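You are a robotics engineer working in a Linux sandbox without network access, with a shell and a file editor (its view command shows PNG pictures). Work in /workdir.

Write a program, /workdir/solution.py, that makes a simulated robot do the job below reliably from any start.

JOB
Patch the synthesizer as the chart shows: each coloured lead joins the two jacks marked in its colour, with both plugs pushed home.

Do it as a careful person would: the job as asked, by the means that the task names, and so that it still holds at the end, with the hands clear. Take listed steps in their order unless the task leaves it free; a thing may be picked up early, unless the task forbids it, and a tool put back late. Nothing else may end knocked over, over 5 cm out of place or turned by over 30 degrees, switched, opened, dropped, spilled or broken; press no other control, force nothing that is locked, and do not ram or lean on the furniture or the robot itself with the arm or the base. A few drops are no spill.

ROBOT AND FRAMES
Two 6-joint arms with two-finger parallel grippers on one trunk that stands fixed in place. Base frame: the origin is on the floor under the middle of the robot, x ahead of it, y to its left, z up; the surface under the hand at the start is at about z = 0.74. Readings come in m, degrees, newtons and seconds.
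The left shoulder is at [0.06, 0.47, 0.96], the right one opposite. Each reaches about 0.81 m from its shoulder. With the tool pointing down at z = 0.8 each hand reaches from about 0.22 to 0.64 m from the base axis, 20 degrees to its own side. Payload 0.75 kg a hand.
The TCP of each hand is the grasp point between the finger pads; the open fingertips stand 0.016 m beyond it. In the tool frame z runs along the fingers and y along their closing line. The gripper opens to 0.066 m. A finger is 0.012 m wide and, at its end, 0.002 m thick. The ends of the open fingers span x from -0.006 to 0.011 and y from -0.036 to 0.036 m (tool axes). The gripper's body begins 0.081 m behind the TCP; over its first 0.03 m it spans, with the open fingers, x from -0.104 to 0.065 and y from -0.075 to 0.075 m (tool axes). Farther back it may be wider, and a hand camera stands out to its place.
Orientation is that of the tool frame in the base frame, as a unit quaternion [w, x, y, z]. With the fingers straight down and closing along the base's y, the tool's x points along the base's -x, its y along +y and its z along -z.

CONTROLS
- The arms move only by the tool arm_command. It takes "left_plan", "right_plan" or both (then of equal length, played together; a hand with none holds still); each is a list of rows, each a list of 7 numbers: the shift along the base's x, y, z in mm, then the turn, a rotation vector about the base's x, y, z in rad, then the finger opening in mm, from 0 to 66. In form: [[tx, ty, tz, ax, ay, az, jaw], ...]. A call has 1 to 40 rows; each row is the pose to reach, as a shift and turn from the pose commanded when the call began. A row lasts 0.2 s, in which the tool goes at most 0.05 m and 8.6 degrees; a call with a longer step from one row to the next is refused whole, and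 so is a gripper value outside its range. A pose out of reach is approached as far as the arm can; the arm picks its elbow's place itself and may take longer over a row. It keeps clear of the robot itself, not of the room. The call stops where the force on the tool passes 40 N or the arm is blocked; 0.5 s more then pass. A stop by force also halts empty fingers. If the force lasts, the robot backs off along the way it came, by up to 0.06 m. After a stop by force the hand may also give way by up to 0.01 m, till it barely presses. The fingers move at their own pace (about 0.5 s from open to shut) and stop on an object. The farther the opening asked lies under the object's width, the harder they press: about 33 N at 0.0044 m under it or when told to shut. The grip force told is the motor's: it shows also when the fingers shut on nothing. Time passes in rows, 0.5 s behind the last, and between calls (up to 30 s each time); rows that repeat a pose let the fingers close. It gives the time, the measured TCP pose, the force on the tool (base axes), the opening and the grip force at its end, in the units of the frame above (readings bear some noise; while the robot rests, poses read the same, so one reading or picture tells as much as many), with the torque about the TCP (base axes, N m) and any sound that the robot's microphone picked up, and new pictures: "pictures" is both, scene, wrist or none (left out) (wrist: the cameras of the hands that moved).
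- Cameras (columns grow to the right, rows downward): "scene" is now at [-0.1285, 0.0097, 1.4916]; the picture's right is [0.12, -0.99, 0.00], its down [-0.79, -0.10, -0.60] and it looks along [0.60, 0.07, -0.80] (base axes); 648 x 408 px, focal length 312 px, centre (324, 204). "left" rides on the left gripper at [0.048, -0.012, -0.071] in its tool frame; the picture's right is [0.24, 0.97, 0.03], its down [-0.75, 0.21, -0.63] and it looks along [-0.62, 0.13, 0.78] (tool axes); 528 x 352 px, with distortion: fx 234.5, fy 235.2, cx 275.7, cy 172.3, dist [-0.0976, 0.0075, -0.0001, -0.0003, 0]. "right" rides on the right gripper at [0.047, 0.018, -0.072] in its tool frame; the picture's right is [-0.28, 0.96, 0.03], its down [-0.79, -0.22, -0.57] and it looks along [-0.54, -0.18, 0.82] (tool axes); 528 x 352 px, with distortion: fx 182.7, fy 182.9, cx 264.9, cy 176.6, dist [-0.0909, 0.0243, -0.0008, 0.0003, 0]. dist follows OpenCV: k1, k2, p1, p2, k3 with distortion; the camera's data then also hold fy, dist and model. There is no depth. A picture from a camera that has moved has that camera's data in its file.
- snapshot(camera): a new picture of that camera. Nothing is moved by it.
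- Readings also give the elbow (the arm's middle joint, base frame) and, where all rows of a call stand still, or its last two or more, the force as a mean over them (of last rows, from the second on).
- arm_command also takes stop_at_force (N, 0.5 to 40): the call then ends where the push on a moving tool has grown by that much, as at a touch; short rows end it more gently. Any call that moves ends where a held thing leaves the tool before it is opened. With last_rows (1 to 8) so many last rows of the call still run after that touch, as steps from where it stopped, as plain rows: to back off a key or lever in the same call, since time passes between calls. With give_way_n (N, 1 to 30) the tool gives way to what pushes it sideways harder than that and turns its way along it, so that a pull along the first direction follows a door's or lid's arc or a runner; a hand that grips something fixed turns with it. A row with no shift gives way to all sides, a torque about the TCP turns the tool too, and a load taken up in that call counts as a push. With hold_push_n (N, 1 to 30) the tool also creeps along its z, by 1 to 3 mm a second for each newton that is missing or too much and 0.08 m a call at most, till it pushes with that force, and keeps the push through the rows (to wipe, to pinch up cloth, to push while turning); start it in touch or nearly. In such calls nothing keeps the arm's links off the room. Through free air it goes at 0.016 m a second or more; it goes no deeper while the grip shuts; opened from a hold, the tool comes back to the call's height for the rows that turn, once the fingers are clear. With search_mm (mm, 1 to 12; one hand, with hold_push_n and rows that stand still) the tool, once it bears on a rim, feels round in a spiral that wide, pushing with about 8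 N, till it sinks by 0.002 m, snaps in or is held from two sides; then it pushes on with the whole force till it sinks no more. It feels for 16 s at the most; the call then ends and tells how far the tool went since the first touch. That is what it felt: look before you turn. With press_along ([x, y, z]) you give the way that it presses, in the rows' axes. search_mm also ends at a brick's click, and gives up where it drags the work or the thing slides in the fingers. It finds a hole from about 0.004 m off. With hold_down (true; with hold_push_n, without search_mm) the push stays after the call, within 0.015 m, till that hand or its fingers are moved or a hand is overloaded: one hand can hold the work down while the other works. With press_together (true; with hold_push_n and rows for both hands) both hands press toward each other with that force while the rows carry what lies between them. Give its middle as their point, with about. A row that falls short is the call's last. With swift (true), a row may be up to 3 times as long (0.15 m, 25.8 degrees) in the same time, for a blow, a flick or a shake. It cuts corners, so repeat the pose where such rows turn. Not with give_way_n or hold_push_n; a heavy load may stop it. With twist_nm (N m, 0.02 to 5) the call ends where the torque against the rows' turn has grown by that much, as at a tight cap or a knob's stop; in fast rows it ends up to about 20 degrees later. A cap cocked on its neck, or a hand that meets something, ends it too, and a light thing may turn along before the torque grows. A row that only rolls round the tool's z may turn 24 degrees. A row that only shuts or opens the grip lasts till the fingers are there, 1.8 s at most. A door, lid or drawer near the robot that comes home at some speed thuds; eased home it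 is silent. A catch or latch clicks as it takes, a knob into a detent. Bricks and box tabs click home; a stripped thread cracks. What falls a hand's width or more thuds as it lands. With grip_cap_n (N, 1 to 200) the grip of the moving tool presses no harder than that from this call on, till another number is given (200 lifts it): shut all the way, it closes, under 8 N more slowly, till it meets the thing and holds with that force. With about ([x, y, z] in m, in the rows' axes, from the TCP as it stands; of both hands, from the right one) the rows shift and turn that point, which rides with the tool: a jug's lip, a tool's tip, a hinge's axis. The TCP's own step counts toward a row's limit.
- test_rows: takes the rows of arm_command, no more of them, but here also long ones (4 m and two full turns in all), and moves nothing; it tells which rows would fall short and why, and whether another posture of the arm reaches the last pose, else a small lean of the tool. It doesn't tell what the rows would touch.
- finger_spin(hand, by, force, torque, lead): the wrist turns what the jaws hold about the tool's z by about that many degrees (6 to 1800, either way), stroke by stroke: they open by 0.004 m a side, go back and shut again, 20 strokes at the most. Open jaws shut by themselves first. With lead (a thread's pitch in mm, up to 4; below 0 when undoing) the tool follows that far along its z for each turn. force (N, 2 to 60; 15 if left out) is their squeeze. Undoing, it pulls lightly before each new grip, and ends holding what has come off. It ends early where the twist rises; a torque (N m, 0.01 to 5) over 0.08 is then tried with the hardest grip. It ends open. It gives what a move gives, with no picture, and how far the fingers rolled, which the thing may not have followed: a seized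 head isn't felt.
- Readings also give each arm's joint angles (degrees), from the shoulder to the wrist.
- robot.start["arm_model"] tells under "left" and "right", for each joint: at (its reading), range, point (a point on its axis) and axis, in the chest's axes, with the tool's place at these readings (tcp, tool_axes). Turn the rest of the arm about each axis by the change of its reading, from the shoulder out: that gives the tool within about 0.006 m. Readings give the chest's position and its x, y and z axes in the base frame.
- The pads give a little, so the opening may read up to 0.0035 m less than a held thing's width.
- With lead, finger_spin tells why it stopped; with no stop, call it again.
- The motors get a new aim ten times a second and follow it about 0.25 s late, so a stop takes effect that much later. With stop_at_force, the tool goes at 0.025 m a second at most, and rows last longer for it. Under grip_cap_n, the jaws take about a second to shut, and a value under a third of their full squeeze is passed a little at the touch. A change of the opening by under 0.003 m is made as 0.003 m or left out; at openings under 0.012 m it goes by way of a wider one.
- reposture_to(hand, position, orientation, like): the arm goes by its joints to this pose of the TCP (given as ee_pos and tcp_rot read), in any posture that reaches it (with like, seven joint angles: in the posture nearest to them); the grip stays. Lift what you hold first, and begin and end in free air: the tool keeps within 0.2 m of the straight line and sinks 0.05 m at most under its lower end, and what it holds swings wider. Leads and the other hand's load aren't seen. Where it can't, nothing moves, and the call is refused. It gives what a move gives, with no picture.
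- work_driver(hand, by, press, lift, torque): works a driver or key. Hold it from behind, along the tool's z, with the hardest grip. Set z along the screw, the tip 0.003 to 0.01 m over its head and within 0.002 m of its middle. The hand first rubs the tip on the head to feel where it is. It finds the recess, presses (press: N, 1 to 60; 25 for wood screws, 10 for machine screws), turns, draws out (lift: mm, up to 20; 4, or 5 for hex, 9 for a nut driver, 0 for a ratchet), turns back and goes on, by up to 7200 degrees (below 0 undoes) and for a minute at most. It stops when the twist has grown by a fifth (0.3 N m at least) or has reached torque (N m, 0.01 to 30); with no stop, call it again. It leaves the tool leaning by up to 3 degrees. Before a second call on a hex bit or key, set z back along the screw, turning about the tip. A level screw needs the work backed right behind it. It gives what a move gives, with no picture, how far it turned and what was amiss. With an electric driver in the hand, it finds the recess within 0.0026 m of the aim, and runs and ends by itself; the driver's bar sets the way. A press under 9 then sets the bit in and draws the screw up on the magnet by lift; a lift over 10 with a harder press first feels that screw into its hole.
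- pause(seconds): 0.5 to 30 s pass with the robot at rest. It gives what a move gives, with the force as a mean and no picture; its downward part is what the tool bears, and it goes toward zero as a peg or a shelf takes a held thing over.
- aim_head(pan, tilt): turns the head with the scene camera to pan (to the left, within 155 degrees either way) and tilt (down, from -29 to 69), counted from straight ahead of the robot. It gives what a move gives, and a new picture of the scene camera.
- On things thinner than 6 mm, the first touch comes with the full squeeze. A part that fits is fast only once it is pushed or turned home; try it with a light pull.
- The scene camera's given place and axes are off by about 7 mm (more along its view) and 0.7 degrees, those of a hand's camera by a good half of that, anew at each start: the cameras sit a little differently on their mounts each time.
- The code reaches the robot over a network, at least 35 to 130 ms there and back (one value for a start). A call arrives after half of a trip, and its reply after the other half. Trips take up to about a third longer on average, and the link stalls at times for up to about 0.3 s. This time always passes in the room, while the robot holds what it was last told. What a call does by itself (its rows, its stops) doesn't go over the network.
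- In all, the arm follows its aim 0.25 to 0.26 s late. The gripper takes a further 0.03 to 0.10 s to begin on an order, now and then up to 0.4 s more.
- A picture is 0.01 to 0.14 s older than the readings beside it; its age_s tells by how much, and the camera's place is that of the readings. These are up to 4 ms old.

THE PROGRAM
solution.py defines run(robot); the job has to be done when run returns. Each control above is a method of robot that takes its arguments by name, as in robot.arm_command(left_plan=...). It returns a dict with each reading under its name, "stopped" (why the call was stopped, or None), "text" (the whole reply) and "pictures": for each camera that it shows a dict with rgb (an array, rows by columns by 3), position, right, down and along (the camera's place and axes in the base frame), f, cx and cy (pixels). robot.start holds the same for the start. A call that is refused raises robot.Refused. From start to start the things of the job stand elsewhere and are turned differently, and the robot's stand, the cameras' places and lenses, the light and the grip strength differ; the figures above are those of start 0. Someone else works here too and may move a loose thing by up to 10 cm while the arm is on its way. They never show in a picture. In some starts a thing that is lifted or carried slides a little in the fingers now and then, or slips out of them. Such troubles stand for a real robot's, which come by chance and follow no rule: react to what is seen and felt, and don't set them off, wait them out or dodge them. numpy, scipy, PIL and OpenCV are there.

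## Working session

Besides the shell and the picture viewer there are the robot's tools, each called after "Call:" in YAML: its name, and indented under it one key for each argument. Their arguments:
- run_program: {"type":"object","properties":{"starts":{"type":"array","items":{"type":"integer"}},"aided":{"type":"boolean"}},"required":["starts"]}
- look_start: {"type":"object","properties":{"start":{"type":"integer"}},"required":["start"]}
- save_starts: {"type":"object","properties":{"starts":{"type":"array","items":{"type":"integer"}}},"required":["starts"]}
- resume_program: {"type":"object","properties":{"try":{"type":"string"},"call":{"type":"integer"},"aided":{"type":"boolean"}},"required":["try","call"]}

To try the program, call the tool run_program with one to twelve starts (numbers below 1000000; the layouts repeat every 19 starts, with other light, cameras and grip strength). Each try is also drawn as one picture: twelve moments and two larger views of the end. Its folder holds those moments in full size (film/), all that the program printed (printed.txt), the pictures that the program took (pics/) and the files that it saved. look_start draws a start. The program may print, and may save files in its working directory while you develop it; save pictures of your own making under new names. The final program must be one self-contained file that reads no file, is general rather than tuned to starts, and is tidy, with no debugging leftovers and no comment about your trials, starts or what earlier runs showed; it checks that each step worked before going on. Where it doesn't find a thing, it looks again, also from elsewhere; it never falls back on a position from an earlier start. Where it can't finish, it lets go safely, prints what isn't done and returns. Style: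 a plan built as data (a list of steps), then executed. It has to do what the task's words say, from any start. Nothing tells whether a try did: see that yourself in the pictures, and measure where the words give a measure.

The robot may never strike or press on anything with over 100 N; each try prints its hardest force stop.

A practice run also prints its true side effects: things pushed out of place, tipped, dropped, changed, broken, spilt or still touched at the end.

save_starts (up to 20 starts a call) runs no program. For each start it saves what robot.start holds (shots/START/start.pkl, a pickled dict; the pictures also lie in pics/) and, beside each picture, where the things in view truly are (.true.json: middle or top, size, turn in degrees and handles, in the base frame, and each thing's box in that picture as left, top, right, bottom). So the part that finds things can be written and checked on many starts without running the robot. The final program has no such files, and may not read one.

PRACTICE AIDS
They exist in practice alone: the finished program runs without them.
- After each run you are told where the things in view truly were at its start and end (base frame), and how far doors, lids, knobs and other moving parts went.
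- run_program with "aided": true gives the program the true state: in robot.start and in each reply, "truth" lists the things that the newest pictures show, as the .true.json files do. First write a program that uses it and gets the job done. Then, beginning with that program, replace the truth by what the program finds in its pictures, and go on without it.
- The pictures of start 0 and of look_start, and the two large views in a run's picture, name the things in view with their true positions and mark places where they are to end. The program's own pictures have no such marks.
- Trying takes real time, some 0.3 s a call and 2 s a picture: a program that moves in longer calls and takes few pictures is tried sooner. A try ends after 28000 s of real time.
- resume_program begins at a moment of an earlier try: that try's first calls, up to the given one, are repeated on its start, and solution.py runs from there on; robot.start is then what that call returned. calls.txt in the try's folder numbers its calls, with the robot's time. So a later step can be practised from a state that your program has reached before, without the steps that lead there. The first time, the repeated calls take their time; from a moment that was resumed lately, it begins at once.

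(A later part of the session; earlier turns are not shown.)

```bash
cd /workdir && ls && wc -l src/* && cat src/seat.py
```

```text
build.py
crop.py
dev.py
ed.py
exp
km.py
mont.py
o.sh
pics
runs
shots
solution.py
src
src_old
start0
t.py
t2.py
t3.py
v
vw.py
zj.py
    1 src/ORDER
  192 src/arm.py
  113 src/calib.py
   61 src/cam.py
   72 src/chart.py
   47 src/colour.py
  159 src/hand.py
  195 src/kin.py
  144 src/panel.py
  204 src/pick.py
   79 src/plan.py
  176 src/plug.py
  177 src/room.py
  141 src/seat.py
 1761 total


# ---------------------------------------------------------------------------------------------- plugging in

def plan_seating(rig, arm, jack, side, held=None):
    """The heading and slant with which an arm best plugs into a jack, so that the cable falls toward `side`."""
    room = rig.room

    def cost(v):
        home = room.home(jack, v[:, 0])
        tool = grasp(home, READY, v[:, 1]) if held is None else home @ inverse(held)
        return (arm_crowding(room, arm, arm.kin.solve(tool), 22) + arm.kin.strain(arm.kin.solve(shifted(tool, UP * 0.1)))
                + ((v[:, 0] - side) / 0.8) ** 2 + ((v[:, 1] - 0.4) / 0.15) ** 2)

    return minimise(cost, [bearing(room.jacks[jack] - arm.kin.shoulder), 0.4], [0.7, 0.12], 200, 5)


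def see_held(arm, shots):
    """Measure how the plug sits in the hand, from shots whose cameras are placed in the tool's frame."""
    body, scores = find_plug(shots, centred(arm.held, arm.hold), [0.002, 0.012, 0.002, 0.001, 0.003], 1e-5)
    if max(scores) < 0.3:
        raise Trouble("the %s hand does not see its plug" % arm.hand)
    tilts = sheet(np.arange(-0.45, 0.45, 0.01), np.arange(-0.042, 0.043, 0.007)).reshape(-1, 3)
    changes = np.pad(tilts, ((0, 0), (0, 2)))
    evidence = np.array([pin_evidence(shot, *varied(body, changes)) for shot in shots])
    merit = evidence.sum(axis=0) - 0.5 * evidence.max(axis=0) - 40 * np.abs(tilts[:, 0]) - (tilts[:, 1] / 0.02) ** 2
    arm.held = varied_pose(body, changes[np.argmax(merit)])
    return abs(tilts[np.argmax(merit), 0])


class Seating:
    """One plug's way into one jack."""

    def __init__(self, rig, arm, colour, jack, side):
        self.rig, self.arm, self.colour, self.pin = rig, arm, colour, PIN_LENGTH * rig.room.size
        self.forward = plan_seating(rig, arm, jack, side, arm.held)[0][0]
        self.home = rig.room.home(jack, self.forward)
        self.fix = pose()    # turns the arm's own idea of a pose into the true one

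    def over(self, height, aside=0.0):
        """The tool pose with the plug's tip this high over the jack."""
        return inverse(self.fix) @ shifted(self.home, UP * (self.pin + height) + aside) @ inverse(self.arm.held)

    @property
    def tip(self):
        return apply(self.fix @ self.arm.tool @ self.arm.held, UP * self.pin) - self.home[:3, 3]

    def shot_from(self, height):
        self.rig.go(self.arm, self.over(height))
        return Shot(self.rig.look(self.arm).at(self.arm.mount), self.arm.tint, self.colour, self.rig.room.size, BODY_ONLY)

    def see_jacks(self):
        view = self.arm.view
        seen = sight_panel(view.at(self.fix @ view.place), self.rig.room.panel, self.rig.room.size, (0.005, 0.003))
        if seen:
            self.fix = seen[0].place @ inverse(view.place)
        return bool(seen)

    def take_aim(self):
        for _ in range(3):
            if see_held(self.arm, [self.shot_from(height) for height in (0.04, 0.031, 0.022)]) < 0.1:
                break
        seen = self.see_jacks()
        self.shot_from(0.009)
        if not (self.see_jacks() or seen):
            raise Trouble("the %s camera does not see the jacks" % self.arm.hand)

    def find_hole(self):
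        """Lower the tip into the jack. It must not be dragged over the panel: the plug would turn in the fingers."""
        rig, arm, lift = self.rig, self.arm, np.zeros(3)
        for attempt in range(9):
            self.take_aim()
            aside = lift * LEVEL + 0.001 * np.sqrt(max(attempt - 1, 0)) * heading(self.forward + 2.4 * attempt)
            rig.go(arm, self.over(lift[2] + 0.003, aside), speed=0.02)
            rig.trim(arm, apply(arm.held, UP * self.pin), apply(inverse(self.fix), self.home[:3, 3] + aside))
            for depth, least in ((0.005, 0.003), (0.01, 0.006)):
                rig.sink(arm, self.tip[2] + depth)
                if self.tip[2] > -least:
                    break
            else:
                return
            sight = apply(arm.tool @ arm.held, UP * self.pin) - arm.view.eye
            lift = sight / sight[2] * np.clip(self.tip[2], -0.002, 0.002)
            rig.look(arm)
            rig.go(arm, shifted(arm.tool, UP * 0.01))
        raise Trouble("the %s plug does not find its jack" % self.colour)

    def press(self, newtons, rocking=0.0):
        """Push down with these forces, one a row, while rocking the plug about the jack."""
        place = apply(inverse(self.fix), self.home[:3, 3])
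        leans = rocking * heading(np.arange(len(newtons)) * 0.8) * np.hanning(len(newtons))[:, None] ** 0.3
        tool = self.over(self.tip[2] - 0.002 * (newtons[-1] > 0))
        path = self.arm.kin.solve(pose(turn(leans), place) @ shifted(tool, -place))
        self.rig.play({self.arm: path}, np.outer(newtons, self.arm.kin.torques(path[0], place, -UP)))

    def push_home(self):
        """Push harder as long as the plug does not go on, until it is heard to snap in."""
        self.rig.snapped, force, stalls = False, 14.0, 0
        self.press(np.linspace(0, force, 4)[1:])
        for _ in range(16):
            before = self.tip[2]
            self.press([force] * (10 if stalls else 2), 0.015 * min(stalls, 2))
            if self.rig.snapped or stalls > 3:
                break
            if before - self.tip[2] < 0.002:
                stalls += force > 25 and before - self.tip[2] < 0.0007
                force = min(force + 4, 30.0)
        self.press(np.linspace(force, 0, 5)[1:])
        return self.rig.snapped


def plug_in(rig, arm, colour, jack, side):
    """Put the held plug into a jack and push it until it snaps home."""
    room, helper, seating = rig.room, rig.other(arm), Seating(rig, arm, colour, jack, side)
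    lay = 0.03 * heading(side) * (room.anchor is not None)
    highs = arm.kin.solve(np.array([seating.over(0.1, lay), seating.over(0.1), seating.over(0.07)]))
    high = highs[np.argmin(arm.kin.strain(highs) + [0, 2, 4])]
    travel(rig, {arm: high, helper: plan_waiting(rig, helper, seating.home, high) if helper.hold else parked(helper)}, 0.15)
    seating.find_hole()
    if not seating.push_home():
        print("NOT SNAPPED", colour, jack)
    rig.look(arm)
    room.seated[jack] = colour
    room.anchor = jack if room.anchor is None else None
    let_go(rig, arm, 23)
    rig.go(arm, shifted(arm.tool, UP * 0.02), shifted(arm.tool, UP * 0.075 - heading(seating.forward) * 0.025))


def plan_waiting(rig, helper, home, high):
    """Joint angles in which the other hand keeps the lead's second plug while the first goes home."""
    room, worker = rig.room, rig.other(helper)
    low = holding(worker, home)

    def cost(v):
        q = holding(helper, upright(v))
        return (crowding(rig, {helper: q}, wary=0.03, fixed=low) + 0.5 * crowding(rig, {helper: q}, wary=0.03, fixed=high)
                + excess(-droop(room, upright(v)), -0.2, 0.15) + (length(v[:, :3] - place) / 0.08) ** 2)

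    place = home[:3, 3] + [-0.08, 0.12 * helper.side, 0.14]
    return holding(helper, upright(feasible(cost, [[*place, 0.3 * helper.side, 0.3, -helper.side * a] for a in (0.6, 1.3)],
                                            [0.05, 0.05, 0.03, 0.3, 0.3, 0.4], 400, 10)))
```

```bash
cd /workdir && cat src/arm.py
```

```text
# ---------------------------------------------------------------------------------------------- the arms

STIFFNESS = np.array([45.0, 215.0, 220.0, 55.0, 88.0, 15.0])     # N m per rad that a joint lags its aim
STICTION = np.radians([0.31, 0.53, 0.39, 0.09, 0.07, 0.27])       # lag at which a joint begins to move
SAG = np.array([0.0, 0.64, 0.62, 0.73, 0.78, 0.0])               # share of the arm's weight that makes it sag
WIDE = 66.0


class Arm:
    """One arm: where it truly is, what it holds, and the aims that bring its soft, sticky joints to a place."""

    def __init__(self, hand, start):
        self.hand, self.side = hand, 1 if hand == "left" else -1
        self.kin = Kinematics(start["arm_model"][hand], pose(np.array(start["chest axes"]).T, start["chest position"]))
        self.offset, self.way, self.lag_error = np.zeros(6), np.zeros(6), np.zeros((2, 6))
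        self.jaw, self.tint = WIDE, Tint()
        self.hold, self.held = None, None    # the kind of hold on a plug, and that plug's pose in the tool's frame
        self.picture = start["pictures"][hand]
        self.update(start)
        self.told_mount = self.mount = inverse(self.kin.forward(self.reading)) @ View(self.picture).told
        self.guess_aim()

    def update(self, reply):
        joints = self.kin.read(reply[self.hand + "_joint angles"])
        tool = self.kin.forward(joints)
        axes, pivots = self.kin.axes(joints)
        slope = np.cross(axes, tool[:3, 3] - pivots).T
        self.reading = joints + np.linalg.pinv(slope, 0.05) @ (reply[self.hand + "_ee_pos"] - tool[:3, 3])
        self.opening = reply[self.hand + "_opening"]

    def guess_aim(self):
        self.aim, self.aim_known = self.kin.forward(self.reading), False

    @property
    def q(self):
        return self.reading + self.offset

    @property
    def tool(self):
        return self.kin.forward(self.q)

    @property
    def view(self):
        return View(self.picture, self.tool @ self.mount)

    def lag(self, q, way):
        """How far the aim has to lie beyond q for joints that arrive there going this way (-1, 0, 1)."""
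        learnt = (self.lag_error[0] * (1 - way) + self.lag_error[1] * (1 + way)) / 2
        return -SAG * self.kin.weight(q) / STIFFNESS + way * STICTION + learnt

    def straight(self, *tools):
        """Joint angles along straight lines through tool poses."""
        path = [self.q]
        for tool in tools:
            first = self.kin.forward(path[-1])
            change = np.r_[rotvec(tool[:3, :3] @ first[:3, :3].T), tool[:3, 3] - first[:3, 3]]
            count = 1 + int(max(length(change[:3]) / 0.1, length(change[3:]) / 0.015))
            path.extend(self.kin.solve(nudged(first, np.outer(np.arange(1, count + 1) / count, change))))
        if self.kin.leeway(np.array(path[1:])).min() < -0.1 or np.abs(np.diff(path, axis=0)).max() > 1.0:
            raise Trouble("the %s arm cannot go straight there" % self.hand)
        return path[1:]

    def aims(self, path, loads):
        """The poses to command for joint angles and added joint torques."""
        aims, last = [], self.q
        for q, load in zip(path, loads):
            moving = np.abs(q - last) > 0.0012
            self.way = np.where(moving, np.sign(q - last), self.way if aims else 0.0)
            last = np.where(moving, q, last)
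            aims.append(self.kin.forward(q - self.offset + self.lag(q, self.way) + load / STIFFNESS))
        return aims

    def row(self, aim):
        return np.r_[(aim[:3, 3] - self.aim[:3, 3]) * 1000, rotvec(aim[:3, :3] @ self.aim[:3, :3].T), self.jaw].tolist()

    def learn_lag(self, goal):
        """After a free move, take up what the joints that moved fell short by."""
        short = goal - self.q
        for joint in np.nonzero((self.way != 0) & (np.abs(short) < 0.025))[0]:
            self.lag_error[int(self.way[joint] > 0), joint] += 0.08 * short[joint]
        self.lag_error = np.clip(self.lag_error, -0.015, 0.015)


class Rig:
    """Both arms and the head, with what is known of the room."""

    def __init__(self, robot):
        self.robot, self.reply = robot, robot.start
        self.arms = [Arm(hand, robot.start) for hand in ("left", "right")]
        self.head_picture, self.head_error, self.head_tint = robot.start["pictures"]["scene"], pose(), Tint()
        self.room, self.snapped = None, False

    def call(self, control, **arguments):
        try:
            self.reply = getattr(self.robot, control)(**arguments)
        except self.robot.Refused as refusal:
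            raise Trouble("%s was refused: %s" % (control, refusal))
        for arm in self.arms:
            arm.update(self.reply)
        self.snapped |= "snap" in str(self.reply.get("heard"))
        return self.reply

    def other(self, arm):
        return self.arms[arm is self.arms[0]]

    @property
    def scene(self):
        view = View(self.head_picture)
        return view.at(view.told @ self.head_error)

    def look_round(self):
        self.head_picture = self.robot.snapshot(camera="scene")["pictures"]["scene"]
        return self.scene

    def look(self, arm):
        arm.picture = self.robot.snapshot(camera=arm.hand)["pictures"][arm.hand]
        return arm.view

    def shot(self, arm, colour, part=WHOLE):
        return Shot(self.look(arm), arm.tint, colour, self.room.size, part)

    def fix_aim(self, arm):
        """In free air: give the arm an aim in absolute terms, so that it is known exactly."""
        if not arm.aim_known:
            aim = arm.kin.forward(arm.reading + arm.lag(arm.q, np.zeros(6)))
            self.call("reposture_to", hand=arm.hand, position=aim[:3, 3].tolist(),
                      orientation=np.roll(Rotation.from_matrix(aim[:3, :3]).as_quat(), 1).tolist(),
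                      like=list(self.reply[arm.hand + "_joint angles"]))
            arm.aim, arm.aim_known = aim, True

    def command(self, aims):
        """Send one aim a row to each of the given arms."""
        reply = self.call("arm_command", **{arm.hand + "_plan": [arm.row(aim) for aim in aims[arm]] for arm in aims})
        for arm in aims:
            arm.aim = aims[arm][-1]
            if reply["stopped"]:
                arm.guess_aim()
        if reply["stopped"]:
            raise Trouble("a move was stopped: %s" % reply["stopped"])

    def play(self, paths, loads=0.0):
        """Take arms through one set of joint angles a row."""
        count = max(len(path) for path in paths.values())
        for first in range(0, count, 40):
            part = slice(first, first + 40)
            self.command({arm: arm.aims(path[part], np.broadcast_to(loads, (count, 6))[part]) for arm, path in paths.items()})

    def move(self, paths, speed=0.2, free=True):
        """Take arms along equally many joint waypoints, easing in and out; `speed` is the top speed in m/s."""
        corners = np.array([np.vstack([arm.q, path]) for arm, path in paths.items()]).swapaxes(0, 1)
        dense = np.vstack([corners[:1]] + [np.linspace(a, b, 2 + int(np.abs(b - a).max() / 0.1))[1:]
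                                           for a, b in zip(corners, corners[1:])]).swapaxes(0, 1)
        steps = np.diff([arm.kin.forward(joints) for arm, joints in zip(paths, dense)], axis=1)
        spin = min(0.6, 0.15 + 4 * speed)
        clock = np.r_[0, np.cumsum(1e-6 + np.max([length(steps[..., :3, 3]) / speed,
                                                  length(length(steps[..., :3, :3])) / np.sqrt(2) / spin,
                                                  np.abs(np.diff(dense, axis=1)).max(axis=2) / (1.3 * spin)], axis=(0, 1)))]
        count = int(np.ceil(clock[-1] / 0.2)) + 2
        pace = np.minimum(1, np.minimum(np.arange(1, count + 1) / 2, np.arange(count, 0, -1) / 3 - 0.2))
        times = np.cumsum(pace) / pace.sum() * clock[-1]
        self.play({arm: np.column_stack([np.interp(times, clock, joint) for joint in joints.T])
                   for arm, joints in zip(paths, dense)})
        for arm, path in paths.items():
            if free and arm.aim_known:
                arm.learn_lag(path[-1])

    def go(self, arm, *tools, speed=0.06, free=True):
        self.move({arm: arm.straight(*tools)}, speed, free)

    def nudge(self, arm, change, rows):
        """Turn joints a little; the others keep their aim, so that they stay stuck where they are."""
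        way = np.where(np.abs(change) > 0.0007, np.sign(change), arm.way)
        first, arm.way = arm.kin.solve(arm.aim) + (way - arm.way) * STICTION, way
        self.command({arm: arm.kin.forward(first + np.outer(np.arange(1, rows + 1) / rows, change))})

    def sink(self, arm, depth):
        self.nudge(arm, arm.kin.solve(shifted(arm.tool, -UP * depth)) - arm.q, 1 + int(abs(depth) / 0.002))

    def trim(self, arm, point, goal):
        """Bring a point of the tool exactly over a goal with the wrist, whose joints stick least."""
        for _ in range(5):
            now, (axes, pivots) = apply(arm.tool, point), arm.kin.axes(arm.q)
            if length((goal - now)[:2]) < 0.0004:
                break
            change = np.linalg.pinv(np.cross(axes, now - pivots)[3:5, :2].T, 0.1) @ (goal - now)[:2]
            self.nudge(arm, np.r_[0, 0, 0, np.clip(0.9 * change, -0.03, 0.03), 0], 2)

    def grip(self, arm, jaw):
        arm.jaw = float(jaw)
        self.command({arm: [arm.aim]})
```

```bash
cd /workdir && cat src/plan.py && cat exp/harness.py && cat exp/full.py && cat o.sh && cat build.py
```

```text
# ---------------------------------------------------------------------------------------------- the plan

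Step = namedtuple("Step", "colour jacks side")    # join these jacks with this lead, its loop lying toward `side`


def loop_points(jacks):
    """Where on the panel the cable between two jacks comes down, and its heading: across them, toward the knobs."""
    first, second = JACKS[list(jacks)]
    along = unit(second - first) * np.sign(second[1] - first[1] + 1e-6)
    across = np.cross(along, UP)
    angles = np.linspace(0.2, np.pi - 0.2, 30)[:, None]
    return (first + second) / 2 + along * np.cos(angles) * length(second - first) / 2 + across * np.sin(angles) * 0.11, bearing(across)


def make_plan(pairs):
    """The steps, in the order in which the cables lie least across jacks that are still to be used."""
    def cover(earlier, later):
        gaps = length(loop_points(pairs[earlier])[0][:, None] - JACKS[list(pairs[later])]).min(axis=0)
        return np.sum(np.exp(-gaps / 0.02))

    covers = {(a, b): cover(a, b) for a in pairs for b in pairs}
    orders = {frozenset(): (0.0, [])}
    for _ in pairs:
        longer = {}
        for done, (cost, order) in orders.items():
            for colour in pairs.keys() - done:
                option = cost + sum(covers[earlier, colour] for earlier in order), order + [colour]
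                longer[done | {colour}] = min(option, longer.get(done | {colour}, option))
        orders = longer
    return [Step(colour, pairs[colour], float(loop_points(pairs[colour])[1])) for colour in orders[frozenset(pairs)][1]]


def assign(rig, step):
    """The arm that does a step's plugging, and the jacks that are left, the one farther from it first."""
    room, jacks = rig.room, [jack for jack in step.jacks if jack not in rig.room.seated]
    side = bearing(room.panel[:3, 0]) + step.side
    worker = min(rig.arms, key=lambda arm: sum(plan_seating(rig, arm, jack, side)[1] for jack in jacks))
    forward = heading(plan_seating(rig, worker, jacks[0], side)[0][0])
    return worker, sorted(jacks, key=lambda jack: -dot(room.jacks[jack], forward)), side


def advance(rig, step):
    """Do the next thing that a step needs, going by what the hands hold."""
    worker, jacks, side = assign(rig, step)
    helper = rig.other(worker)
    if worker.hold is READY and len(jacks) == 2 and not helper.hold:
        catch_other_end(rig, worker, step.colour)
    elif worker.hold is READY:
        plug_in(rig, worker, step.colour, jacks[0], side)
    elif helper.hold is BY_PIN:
        hand_over(rig, helper, step.colour, READY, plan_seating(rig, worker, jacks[0], side)[0][1])
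    elif worker.hold is BY_BODY:
        hand_over(rig, worker, step.colour, BY_PIN, PIN_SLANT)
    else:
        pick_up(rig, step.colour, worker)


def recover(rig):
    """After a trouble: note what the hands still hold, and take them back into free air."""
    for arm in rig.arms:
        if arm.hold and not grips(arm, arm.hold, rig.room.size):
            let_go(rig, arm, 25)
        if arm.tool[2, 3] < rig.room.panel[2, 3] + 0.1:
            rig.go(arm, shifted(arm.tool, UP * 0.03 - arm.tool[:3, 2] * 0.03))
        rig.fix_aim(arm)


def carry_out(rig, step):
    troubles = 0
    while troubles < 4 and not all(jack in rig.room.seated for jack in step.jacks):
        try:
            advance(rig, step)
        except Trouble as trouble:
            print("TROUBLE", trouble)
            troubles += 1
            recover(rig)
    return troubles < 4


# ---------------------------------------------------------------- development harness
import pickle, builtins, traceback, base64, zlib, io
np.set_printoptions(precision=4, suppress=True, linewidth=200)
rad = np.radians
_out = open("out.txt", "w")
def print(*a, **k): builtins.print(*a, **k, file=_out, flush=True)
class _Pickler(pickle.Pickler):
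    def persistent_id(self, o):
        if isinstance(o, Proxy): return "robot"
        if isinstance(o, Hold): return next(n for n in ("BY_PIN", "BY_BODY", "READY") if globals()[n] is o)
        if isinstance(o, type) and globals().get(o.__name__) is o and o.__module__ == Proxy.__module__: return o.__name__
class _Unpickler(pickle.Unpickler):
    def persistent_load(self, p): return PROXY if p == "robot" else globals()[p]
def _dumps(o):
    b = io.BytesIO(); _Pickler(b).dump(o); return zlib.compress(b.getvalue(), 1)
def checkpoint(state, tag=""):
    open("state_%d.bin" % PROXY.n, "wb").write(_dumps(state)); print("CHECKPOINT", PROXY.n, tag)
def keep(name, o):
    open("keep_%d_%s.bin" % (PROXY.n, name), "wb").write(_dumps(o))
def note(*a):
    print("[%d t=%.0f]" % (PROXY.n, PROXY.t), *a)
class Proxy:
    def __init__(self, robot):
        self.r = robot; self.start = robot.start; self.Refused = robot.Refused; self.log = []; self.n = RESUME_CALL; self.t = 0; self.rig = None
    def __getattr__(self, name):
        f = getattr(self.r, name)
        def g(**kw):
            self.n += 1
            r = f(**kw)
            self.t = r.get("time", self.t)
            e = dict(r); e["pictures"] = {c: {**p, "rgb": zlib.crc32(np.ascontiguousarray(p["rgb"]).tobytes())} for c, p in (r.get("pictures") or {}).items()}
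            self.log.append((self.n, name, kw, e))
            extra = [l for l in r.get("text", "").split("\n") if any(w in l for w in ("sound", "heard", "short", "stopp", "click", "thud"))]
            if extra: note("   >>", extra)
            return r
        return g
def run(robot):
    global PROXY
    PROXY = Proxy(robot)
    try:
        main(PROXY, _Unpickler(io.BytesIO(zlib.decompress(base64.b64decode(STATE)))).load() if STATE else None)
    except Exception:
        print("\n".join(l for l in traceback.format_exc().split("\n")[3:] if l.strip(" ~^"))); builtins.print("EXC")
    finally:
        pickle.dump(PROXY.log, open("log.pkl", "wb"))
def show(arm, goal=None, tag=""):
    t = arm.tool
    e = "" if goal is None else "err %s %s" % (((t - goal)[:3, 3] * 1000).round(1), np.degrees(rotvec(t[:3, :3] @ goal[:3, :3].T)).round(1))
    note(tag, arm.hand, t[:3, 3], e, "q", np.degrees(arm.q).round(), "F", arm.force, "open", arm.opening)
def grasp_on(plug,s,h,phi,depth=.009):
    a=plug[:3,2];h=unit(h-np.dot(h,a)*a)
    ax=frame(a*np.cos(phi)+h*np.sin(phi),a*np.sin(phi)-h*np.cos(phi))
    return pose(ax,plug[:3,3]+a*s-ax@[.002,0,depth])
def moved(T,d): return pose(T[:3,:3],T[:3,3]+d)
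def pshow(tag,p,arm,sc=None):
    h=inverse(arm.tool)@p
    note(tag,np.round(sc,2) if sc else '',p[:3,3],p[:3,2],'in',arm.hand,(h[:3,3]*1e3).round(1),np.degrees([np.arctan2(h[0,2],h[2,2]),h[1,2]]).round(1))
import sys, time
def _f(x, k=1, n=1):
    return " ".join(("%%.%df" % n) % v for v in np.ravel(x) * k)
def _caller(d=2):
    f = sys._getframe(d)
    while f.f_code.co_name in ("feasible", "w", "<lambda>", "<genexpr>", "go", "reach", "<listcomp>"): f = f.f_back
    return f.f_code.co_name
def _wrap(owner, name, after):
    d = owner if isinstance(owner, dict) else None
    f = d[name] if d else getattr(owner, name)
    def w(*a, **k):
        t0 = time.process_time(); r = f(*a, **k); after(_caller(), r, time.process_time() - t0, *a, **k); return r
    if d: d[name] = w
    else: setattr(owner, name, w)
VIEWS, FITS, G = {}, [], globals()
def _seen(who, v, dt, rig, arm=None):
    v.picture["n"] = PROXY.n
    VIEWS[PROXY.n] = dict(who=who if who != "shot" else _caller(4), cam=arm.hand if arm else "scene", place=v.place, tool=arm.tool if arm else None, jaw=arm.opening if arm else 0, colour=NOW[0],
                          picture={**v.picture, "rgb": cv2.imencode(".jpg", v.rgb, [cv2.IMWRITE_JPEG_QUALITY, 96, cv2.IMWRITE_JPEG_SAMPLING_FACTOR, cv2.IMWRITE_JPEG_SAMPLING_FACTOR_444])[1]})
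def _fit(who, r, dt, shots, guess, spread, *a, **k):
    FITS.append(dict(who=who, n=[s.view.picture["n"] for s in shots], colour=shots[0].colour, guess=guess, spread=spread, plug=r[0], scores=r[1]))
    d = inverse(guess) @ r[0]
    if who != "fitted": note("  fit", who, _f(r[1], 1, 2), "d", _f(d[:3, 3], 1e3), "tilt", _f(d[:2, 2], 57.3))
def _min(who, r, dt, *a, **k):
    if who not in ("plan_seating", "find_chart", "search_plug"): note("  opt", who, "%.1f" % r[1], _f(r[0], 1, 2) if len(r[0]) < 12 else "", "cpu %.1f" % dt)
def _move(who, r, dt, rig, paths, *a, **k):
    note("  mv", who, *["%s %s e %s F %s o %.1f" % (m.hand[0], _f(m.tool[:3, 3], 1e3, 0), _f((m.tool - m.kin.forward(p[-1]))[:3, 3], 1e3), _f(rig.reply[m.hand + "_force"], 1, 0), m.opening * 1e3) for m, p in paths.items()])
def _held(arm): return "held %s phi %.1f" % (_f(arm.held[:3, 3], 1e3), np.degrees(np.arctan2(arm.held[0, 2], arm.held[2, 2])))
NOW = [None]
_wrap(Rig, "look", _seen); _wrap(Rig, "look_round", _seen); _wrap(G, "find_plug", _fit); _wrap(G, "minimise", _min); _wrap(Rig, "move", _move)
_wrap(Rig, "grip", lambda who, r, dt, rig, arm, jaw: note("  grip", arm.hand[0], jaw, "%.1f" % (arm.opening * 1e3), "F", _f(rig.reply[arm.hand + "_force"], 1, 0)))
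_wrap(G, "close_on", lambda who, r, dt, rig, arm, *a: note("  closed", _held(arm)))
_wrap(G, "sight_panel", lambda who, r, dt, v, panel, *a: note("  rings", who, r and len(r[1])))
_wrap(G, "watch_swing", lambda who, r, dt, rig, arm, c, p: note("  swing %.1f" % (r[1] * 1e3), _f(apply(inverse(p), r[0][:3, 3]), 1e3)))
def _tip(rig, p):
    d = apply(p, UP * PIN_LENGTH * rig.room.size) - rig.room.jacks; return _f(d[np.argmin(length(d))], 1e3)
_wrap(G, "loose_plugs", lambda who, r, dt, *a: note("  loose", [(_f(p[:3, 3], 1e3, 0), fl, round(s, 2)) for p, fl, s in r]))
SEAT = [None]
def _st(): s = SEAT[0]; return _f(about(Z, -s.forward) @ s.tip, 1e3)
def _aimed(who, r, dt, s): SEAT[0] = s; note("  aim", _held(s.arm), "fix", _f(apply(s.fix, s.arm.tool[:3, 3]) - s.arm.tool[:3, 3], 1e3), "tip", _st())
_wrap(Seating, "take_aim", _aimed)
def _sh(who, r, dt, arm, shots):
    note("  tip seen", _held(arm), "lat %.1f" % np.degrees(arm.held[1, 2]))
    for s in shots: FITS.append(dict(who="tip", n=[s.view.picture["n"]], colour=s.colour, plug=VIEWS[s.view.picture["n"]]["tool"] @ arm.held, scores=[0]))
_wrap(G, "see_held", _sh)
_wrap(G, "see_slant", lambda who, r, dt, rig, arm, c: note("  slant", _held(arm)))
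_wrap(Rig, "nudge", lambda who, r, dt, rig, arm, *a: note("  @", who, _st(), "F", _f(rig.reply[arm.hand + "_force"], 1, 0)))
_wrap(Seating, "press", lambda who, r, dt, s, n, *a: note("  @ press", n[-1], a, "SNAP" * s.rig.snapped, _st(), "lean", _f((about(Z, -s.forward) @ (s.fix @ s.arm.tool @ s.arm.held)[:3, 2])[:2], 57.3), "F", _f(s.rig.reply[s.arm.hand + "_force"], 1, 0)))
def _announce(name):
    f = G[name]
    def w(rig, *a, **k):
        note(name.upper(), *[getattr(x, "hand", x) for x in a if isinstance(x, (str, int, Arm))]); return f(rig, *a, **k)
    G[name] = w
for _n in ("pick_up", "hand_over", "catch_other_end", "plug_in", "recover"): _announce(_n)
_advance = advance
def advance(rig, step, *a):
    NOW[0] = step.colour
    for arm in rig.arms: arm.picture = {**arm.picture, "rgb": arm.picture["rgb"] * 0}
    rig.head_picture = {**rig.head_picture, "rgb": rig.head_picture["rgb"] * 0}; rig.reply = {**rig.reply, "pictures": None}
    checkpoint((rig, PLAN)); return _advance(rig, step, *a)
def main(robot, state):
    global PLAN
    try:
        if state:
            rig, PLAN = state
            for arm in rig.arms: arm.hold = arm.hold and min((BY_PIN, BY_BODY, READY), key=lambda h: abs(h.station - arm.hold.station))
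        else:
            rig = Rig(robot); survey_room(rig); PLAN = make_plan(study_chart(rig))
        for step in PLAN[:LEADS]:
            if not carry_out(rig, step): print("GAVE UP", step.colour); break
        else: overlook(rig)
        print("SEATED", len(rig.room.seated))
    finally:
        pickle.dump((VIEWS, FITS), open("views.pkl", "wb"))
#!/bin/bash
d=$(ls -d /workdir/runs/${1:-}* | tail -1); [ -d /workdir/runs/$1 ] && [ -n "$1" ] && d=/workdir/runs/$1; echo $d; sed 's/  */ /g;s/\[ /[/g;s/ \]/]/g' $d/out.txt | grep -v "survey_room\|rings add\|CHECKP\|mv travel\|mv hand_over\|opt view\|opt travel\|grip . 66"
import sys,base64,os
# build.py exp [try call]
open('/workdir/solution.py','w').write('def run(robot): print("BUILD FAILED")')
mods=open('/workdir/src/ORDER').read().split()
s=''.join(open(f'/workdir/src/{m}.py').read() for m in mods)
s+=''.join(open(f'/workdir/exp/{e}.py').read() for e in ['harness']+sys.argv[1].split(','))
if len(sys.argv)>2:
    s+=f"\nRESUME_CALL={sys.argv[3]}\nSTATE={base64.b64encode(open(f'/workdir/runs/{sys.argv[2]}/state_{sys.argv[3]}.bin','rb').read())!r}\n"
else: s+="\nRESUME_CALL=0\nSTATE=None\n"
s+="LEADS=%s\n"%os.environ.get('LEADS',9)
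open('/workdir/solution.py','w').write(s)
compile(s,'solution.py','exec')
```

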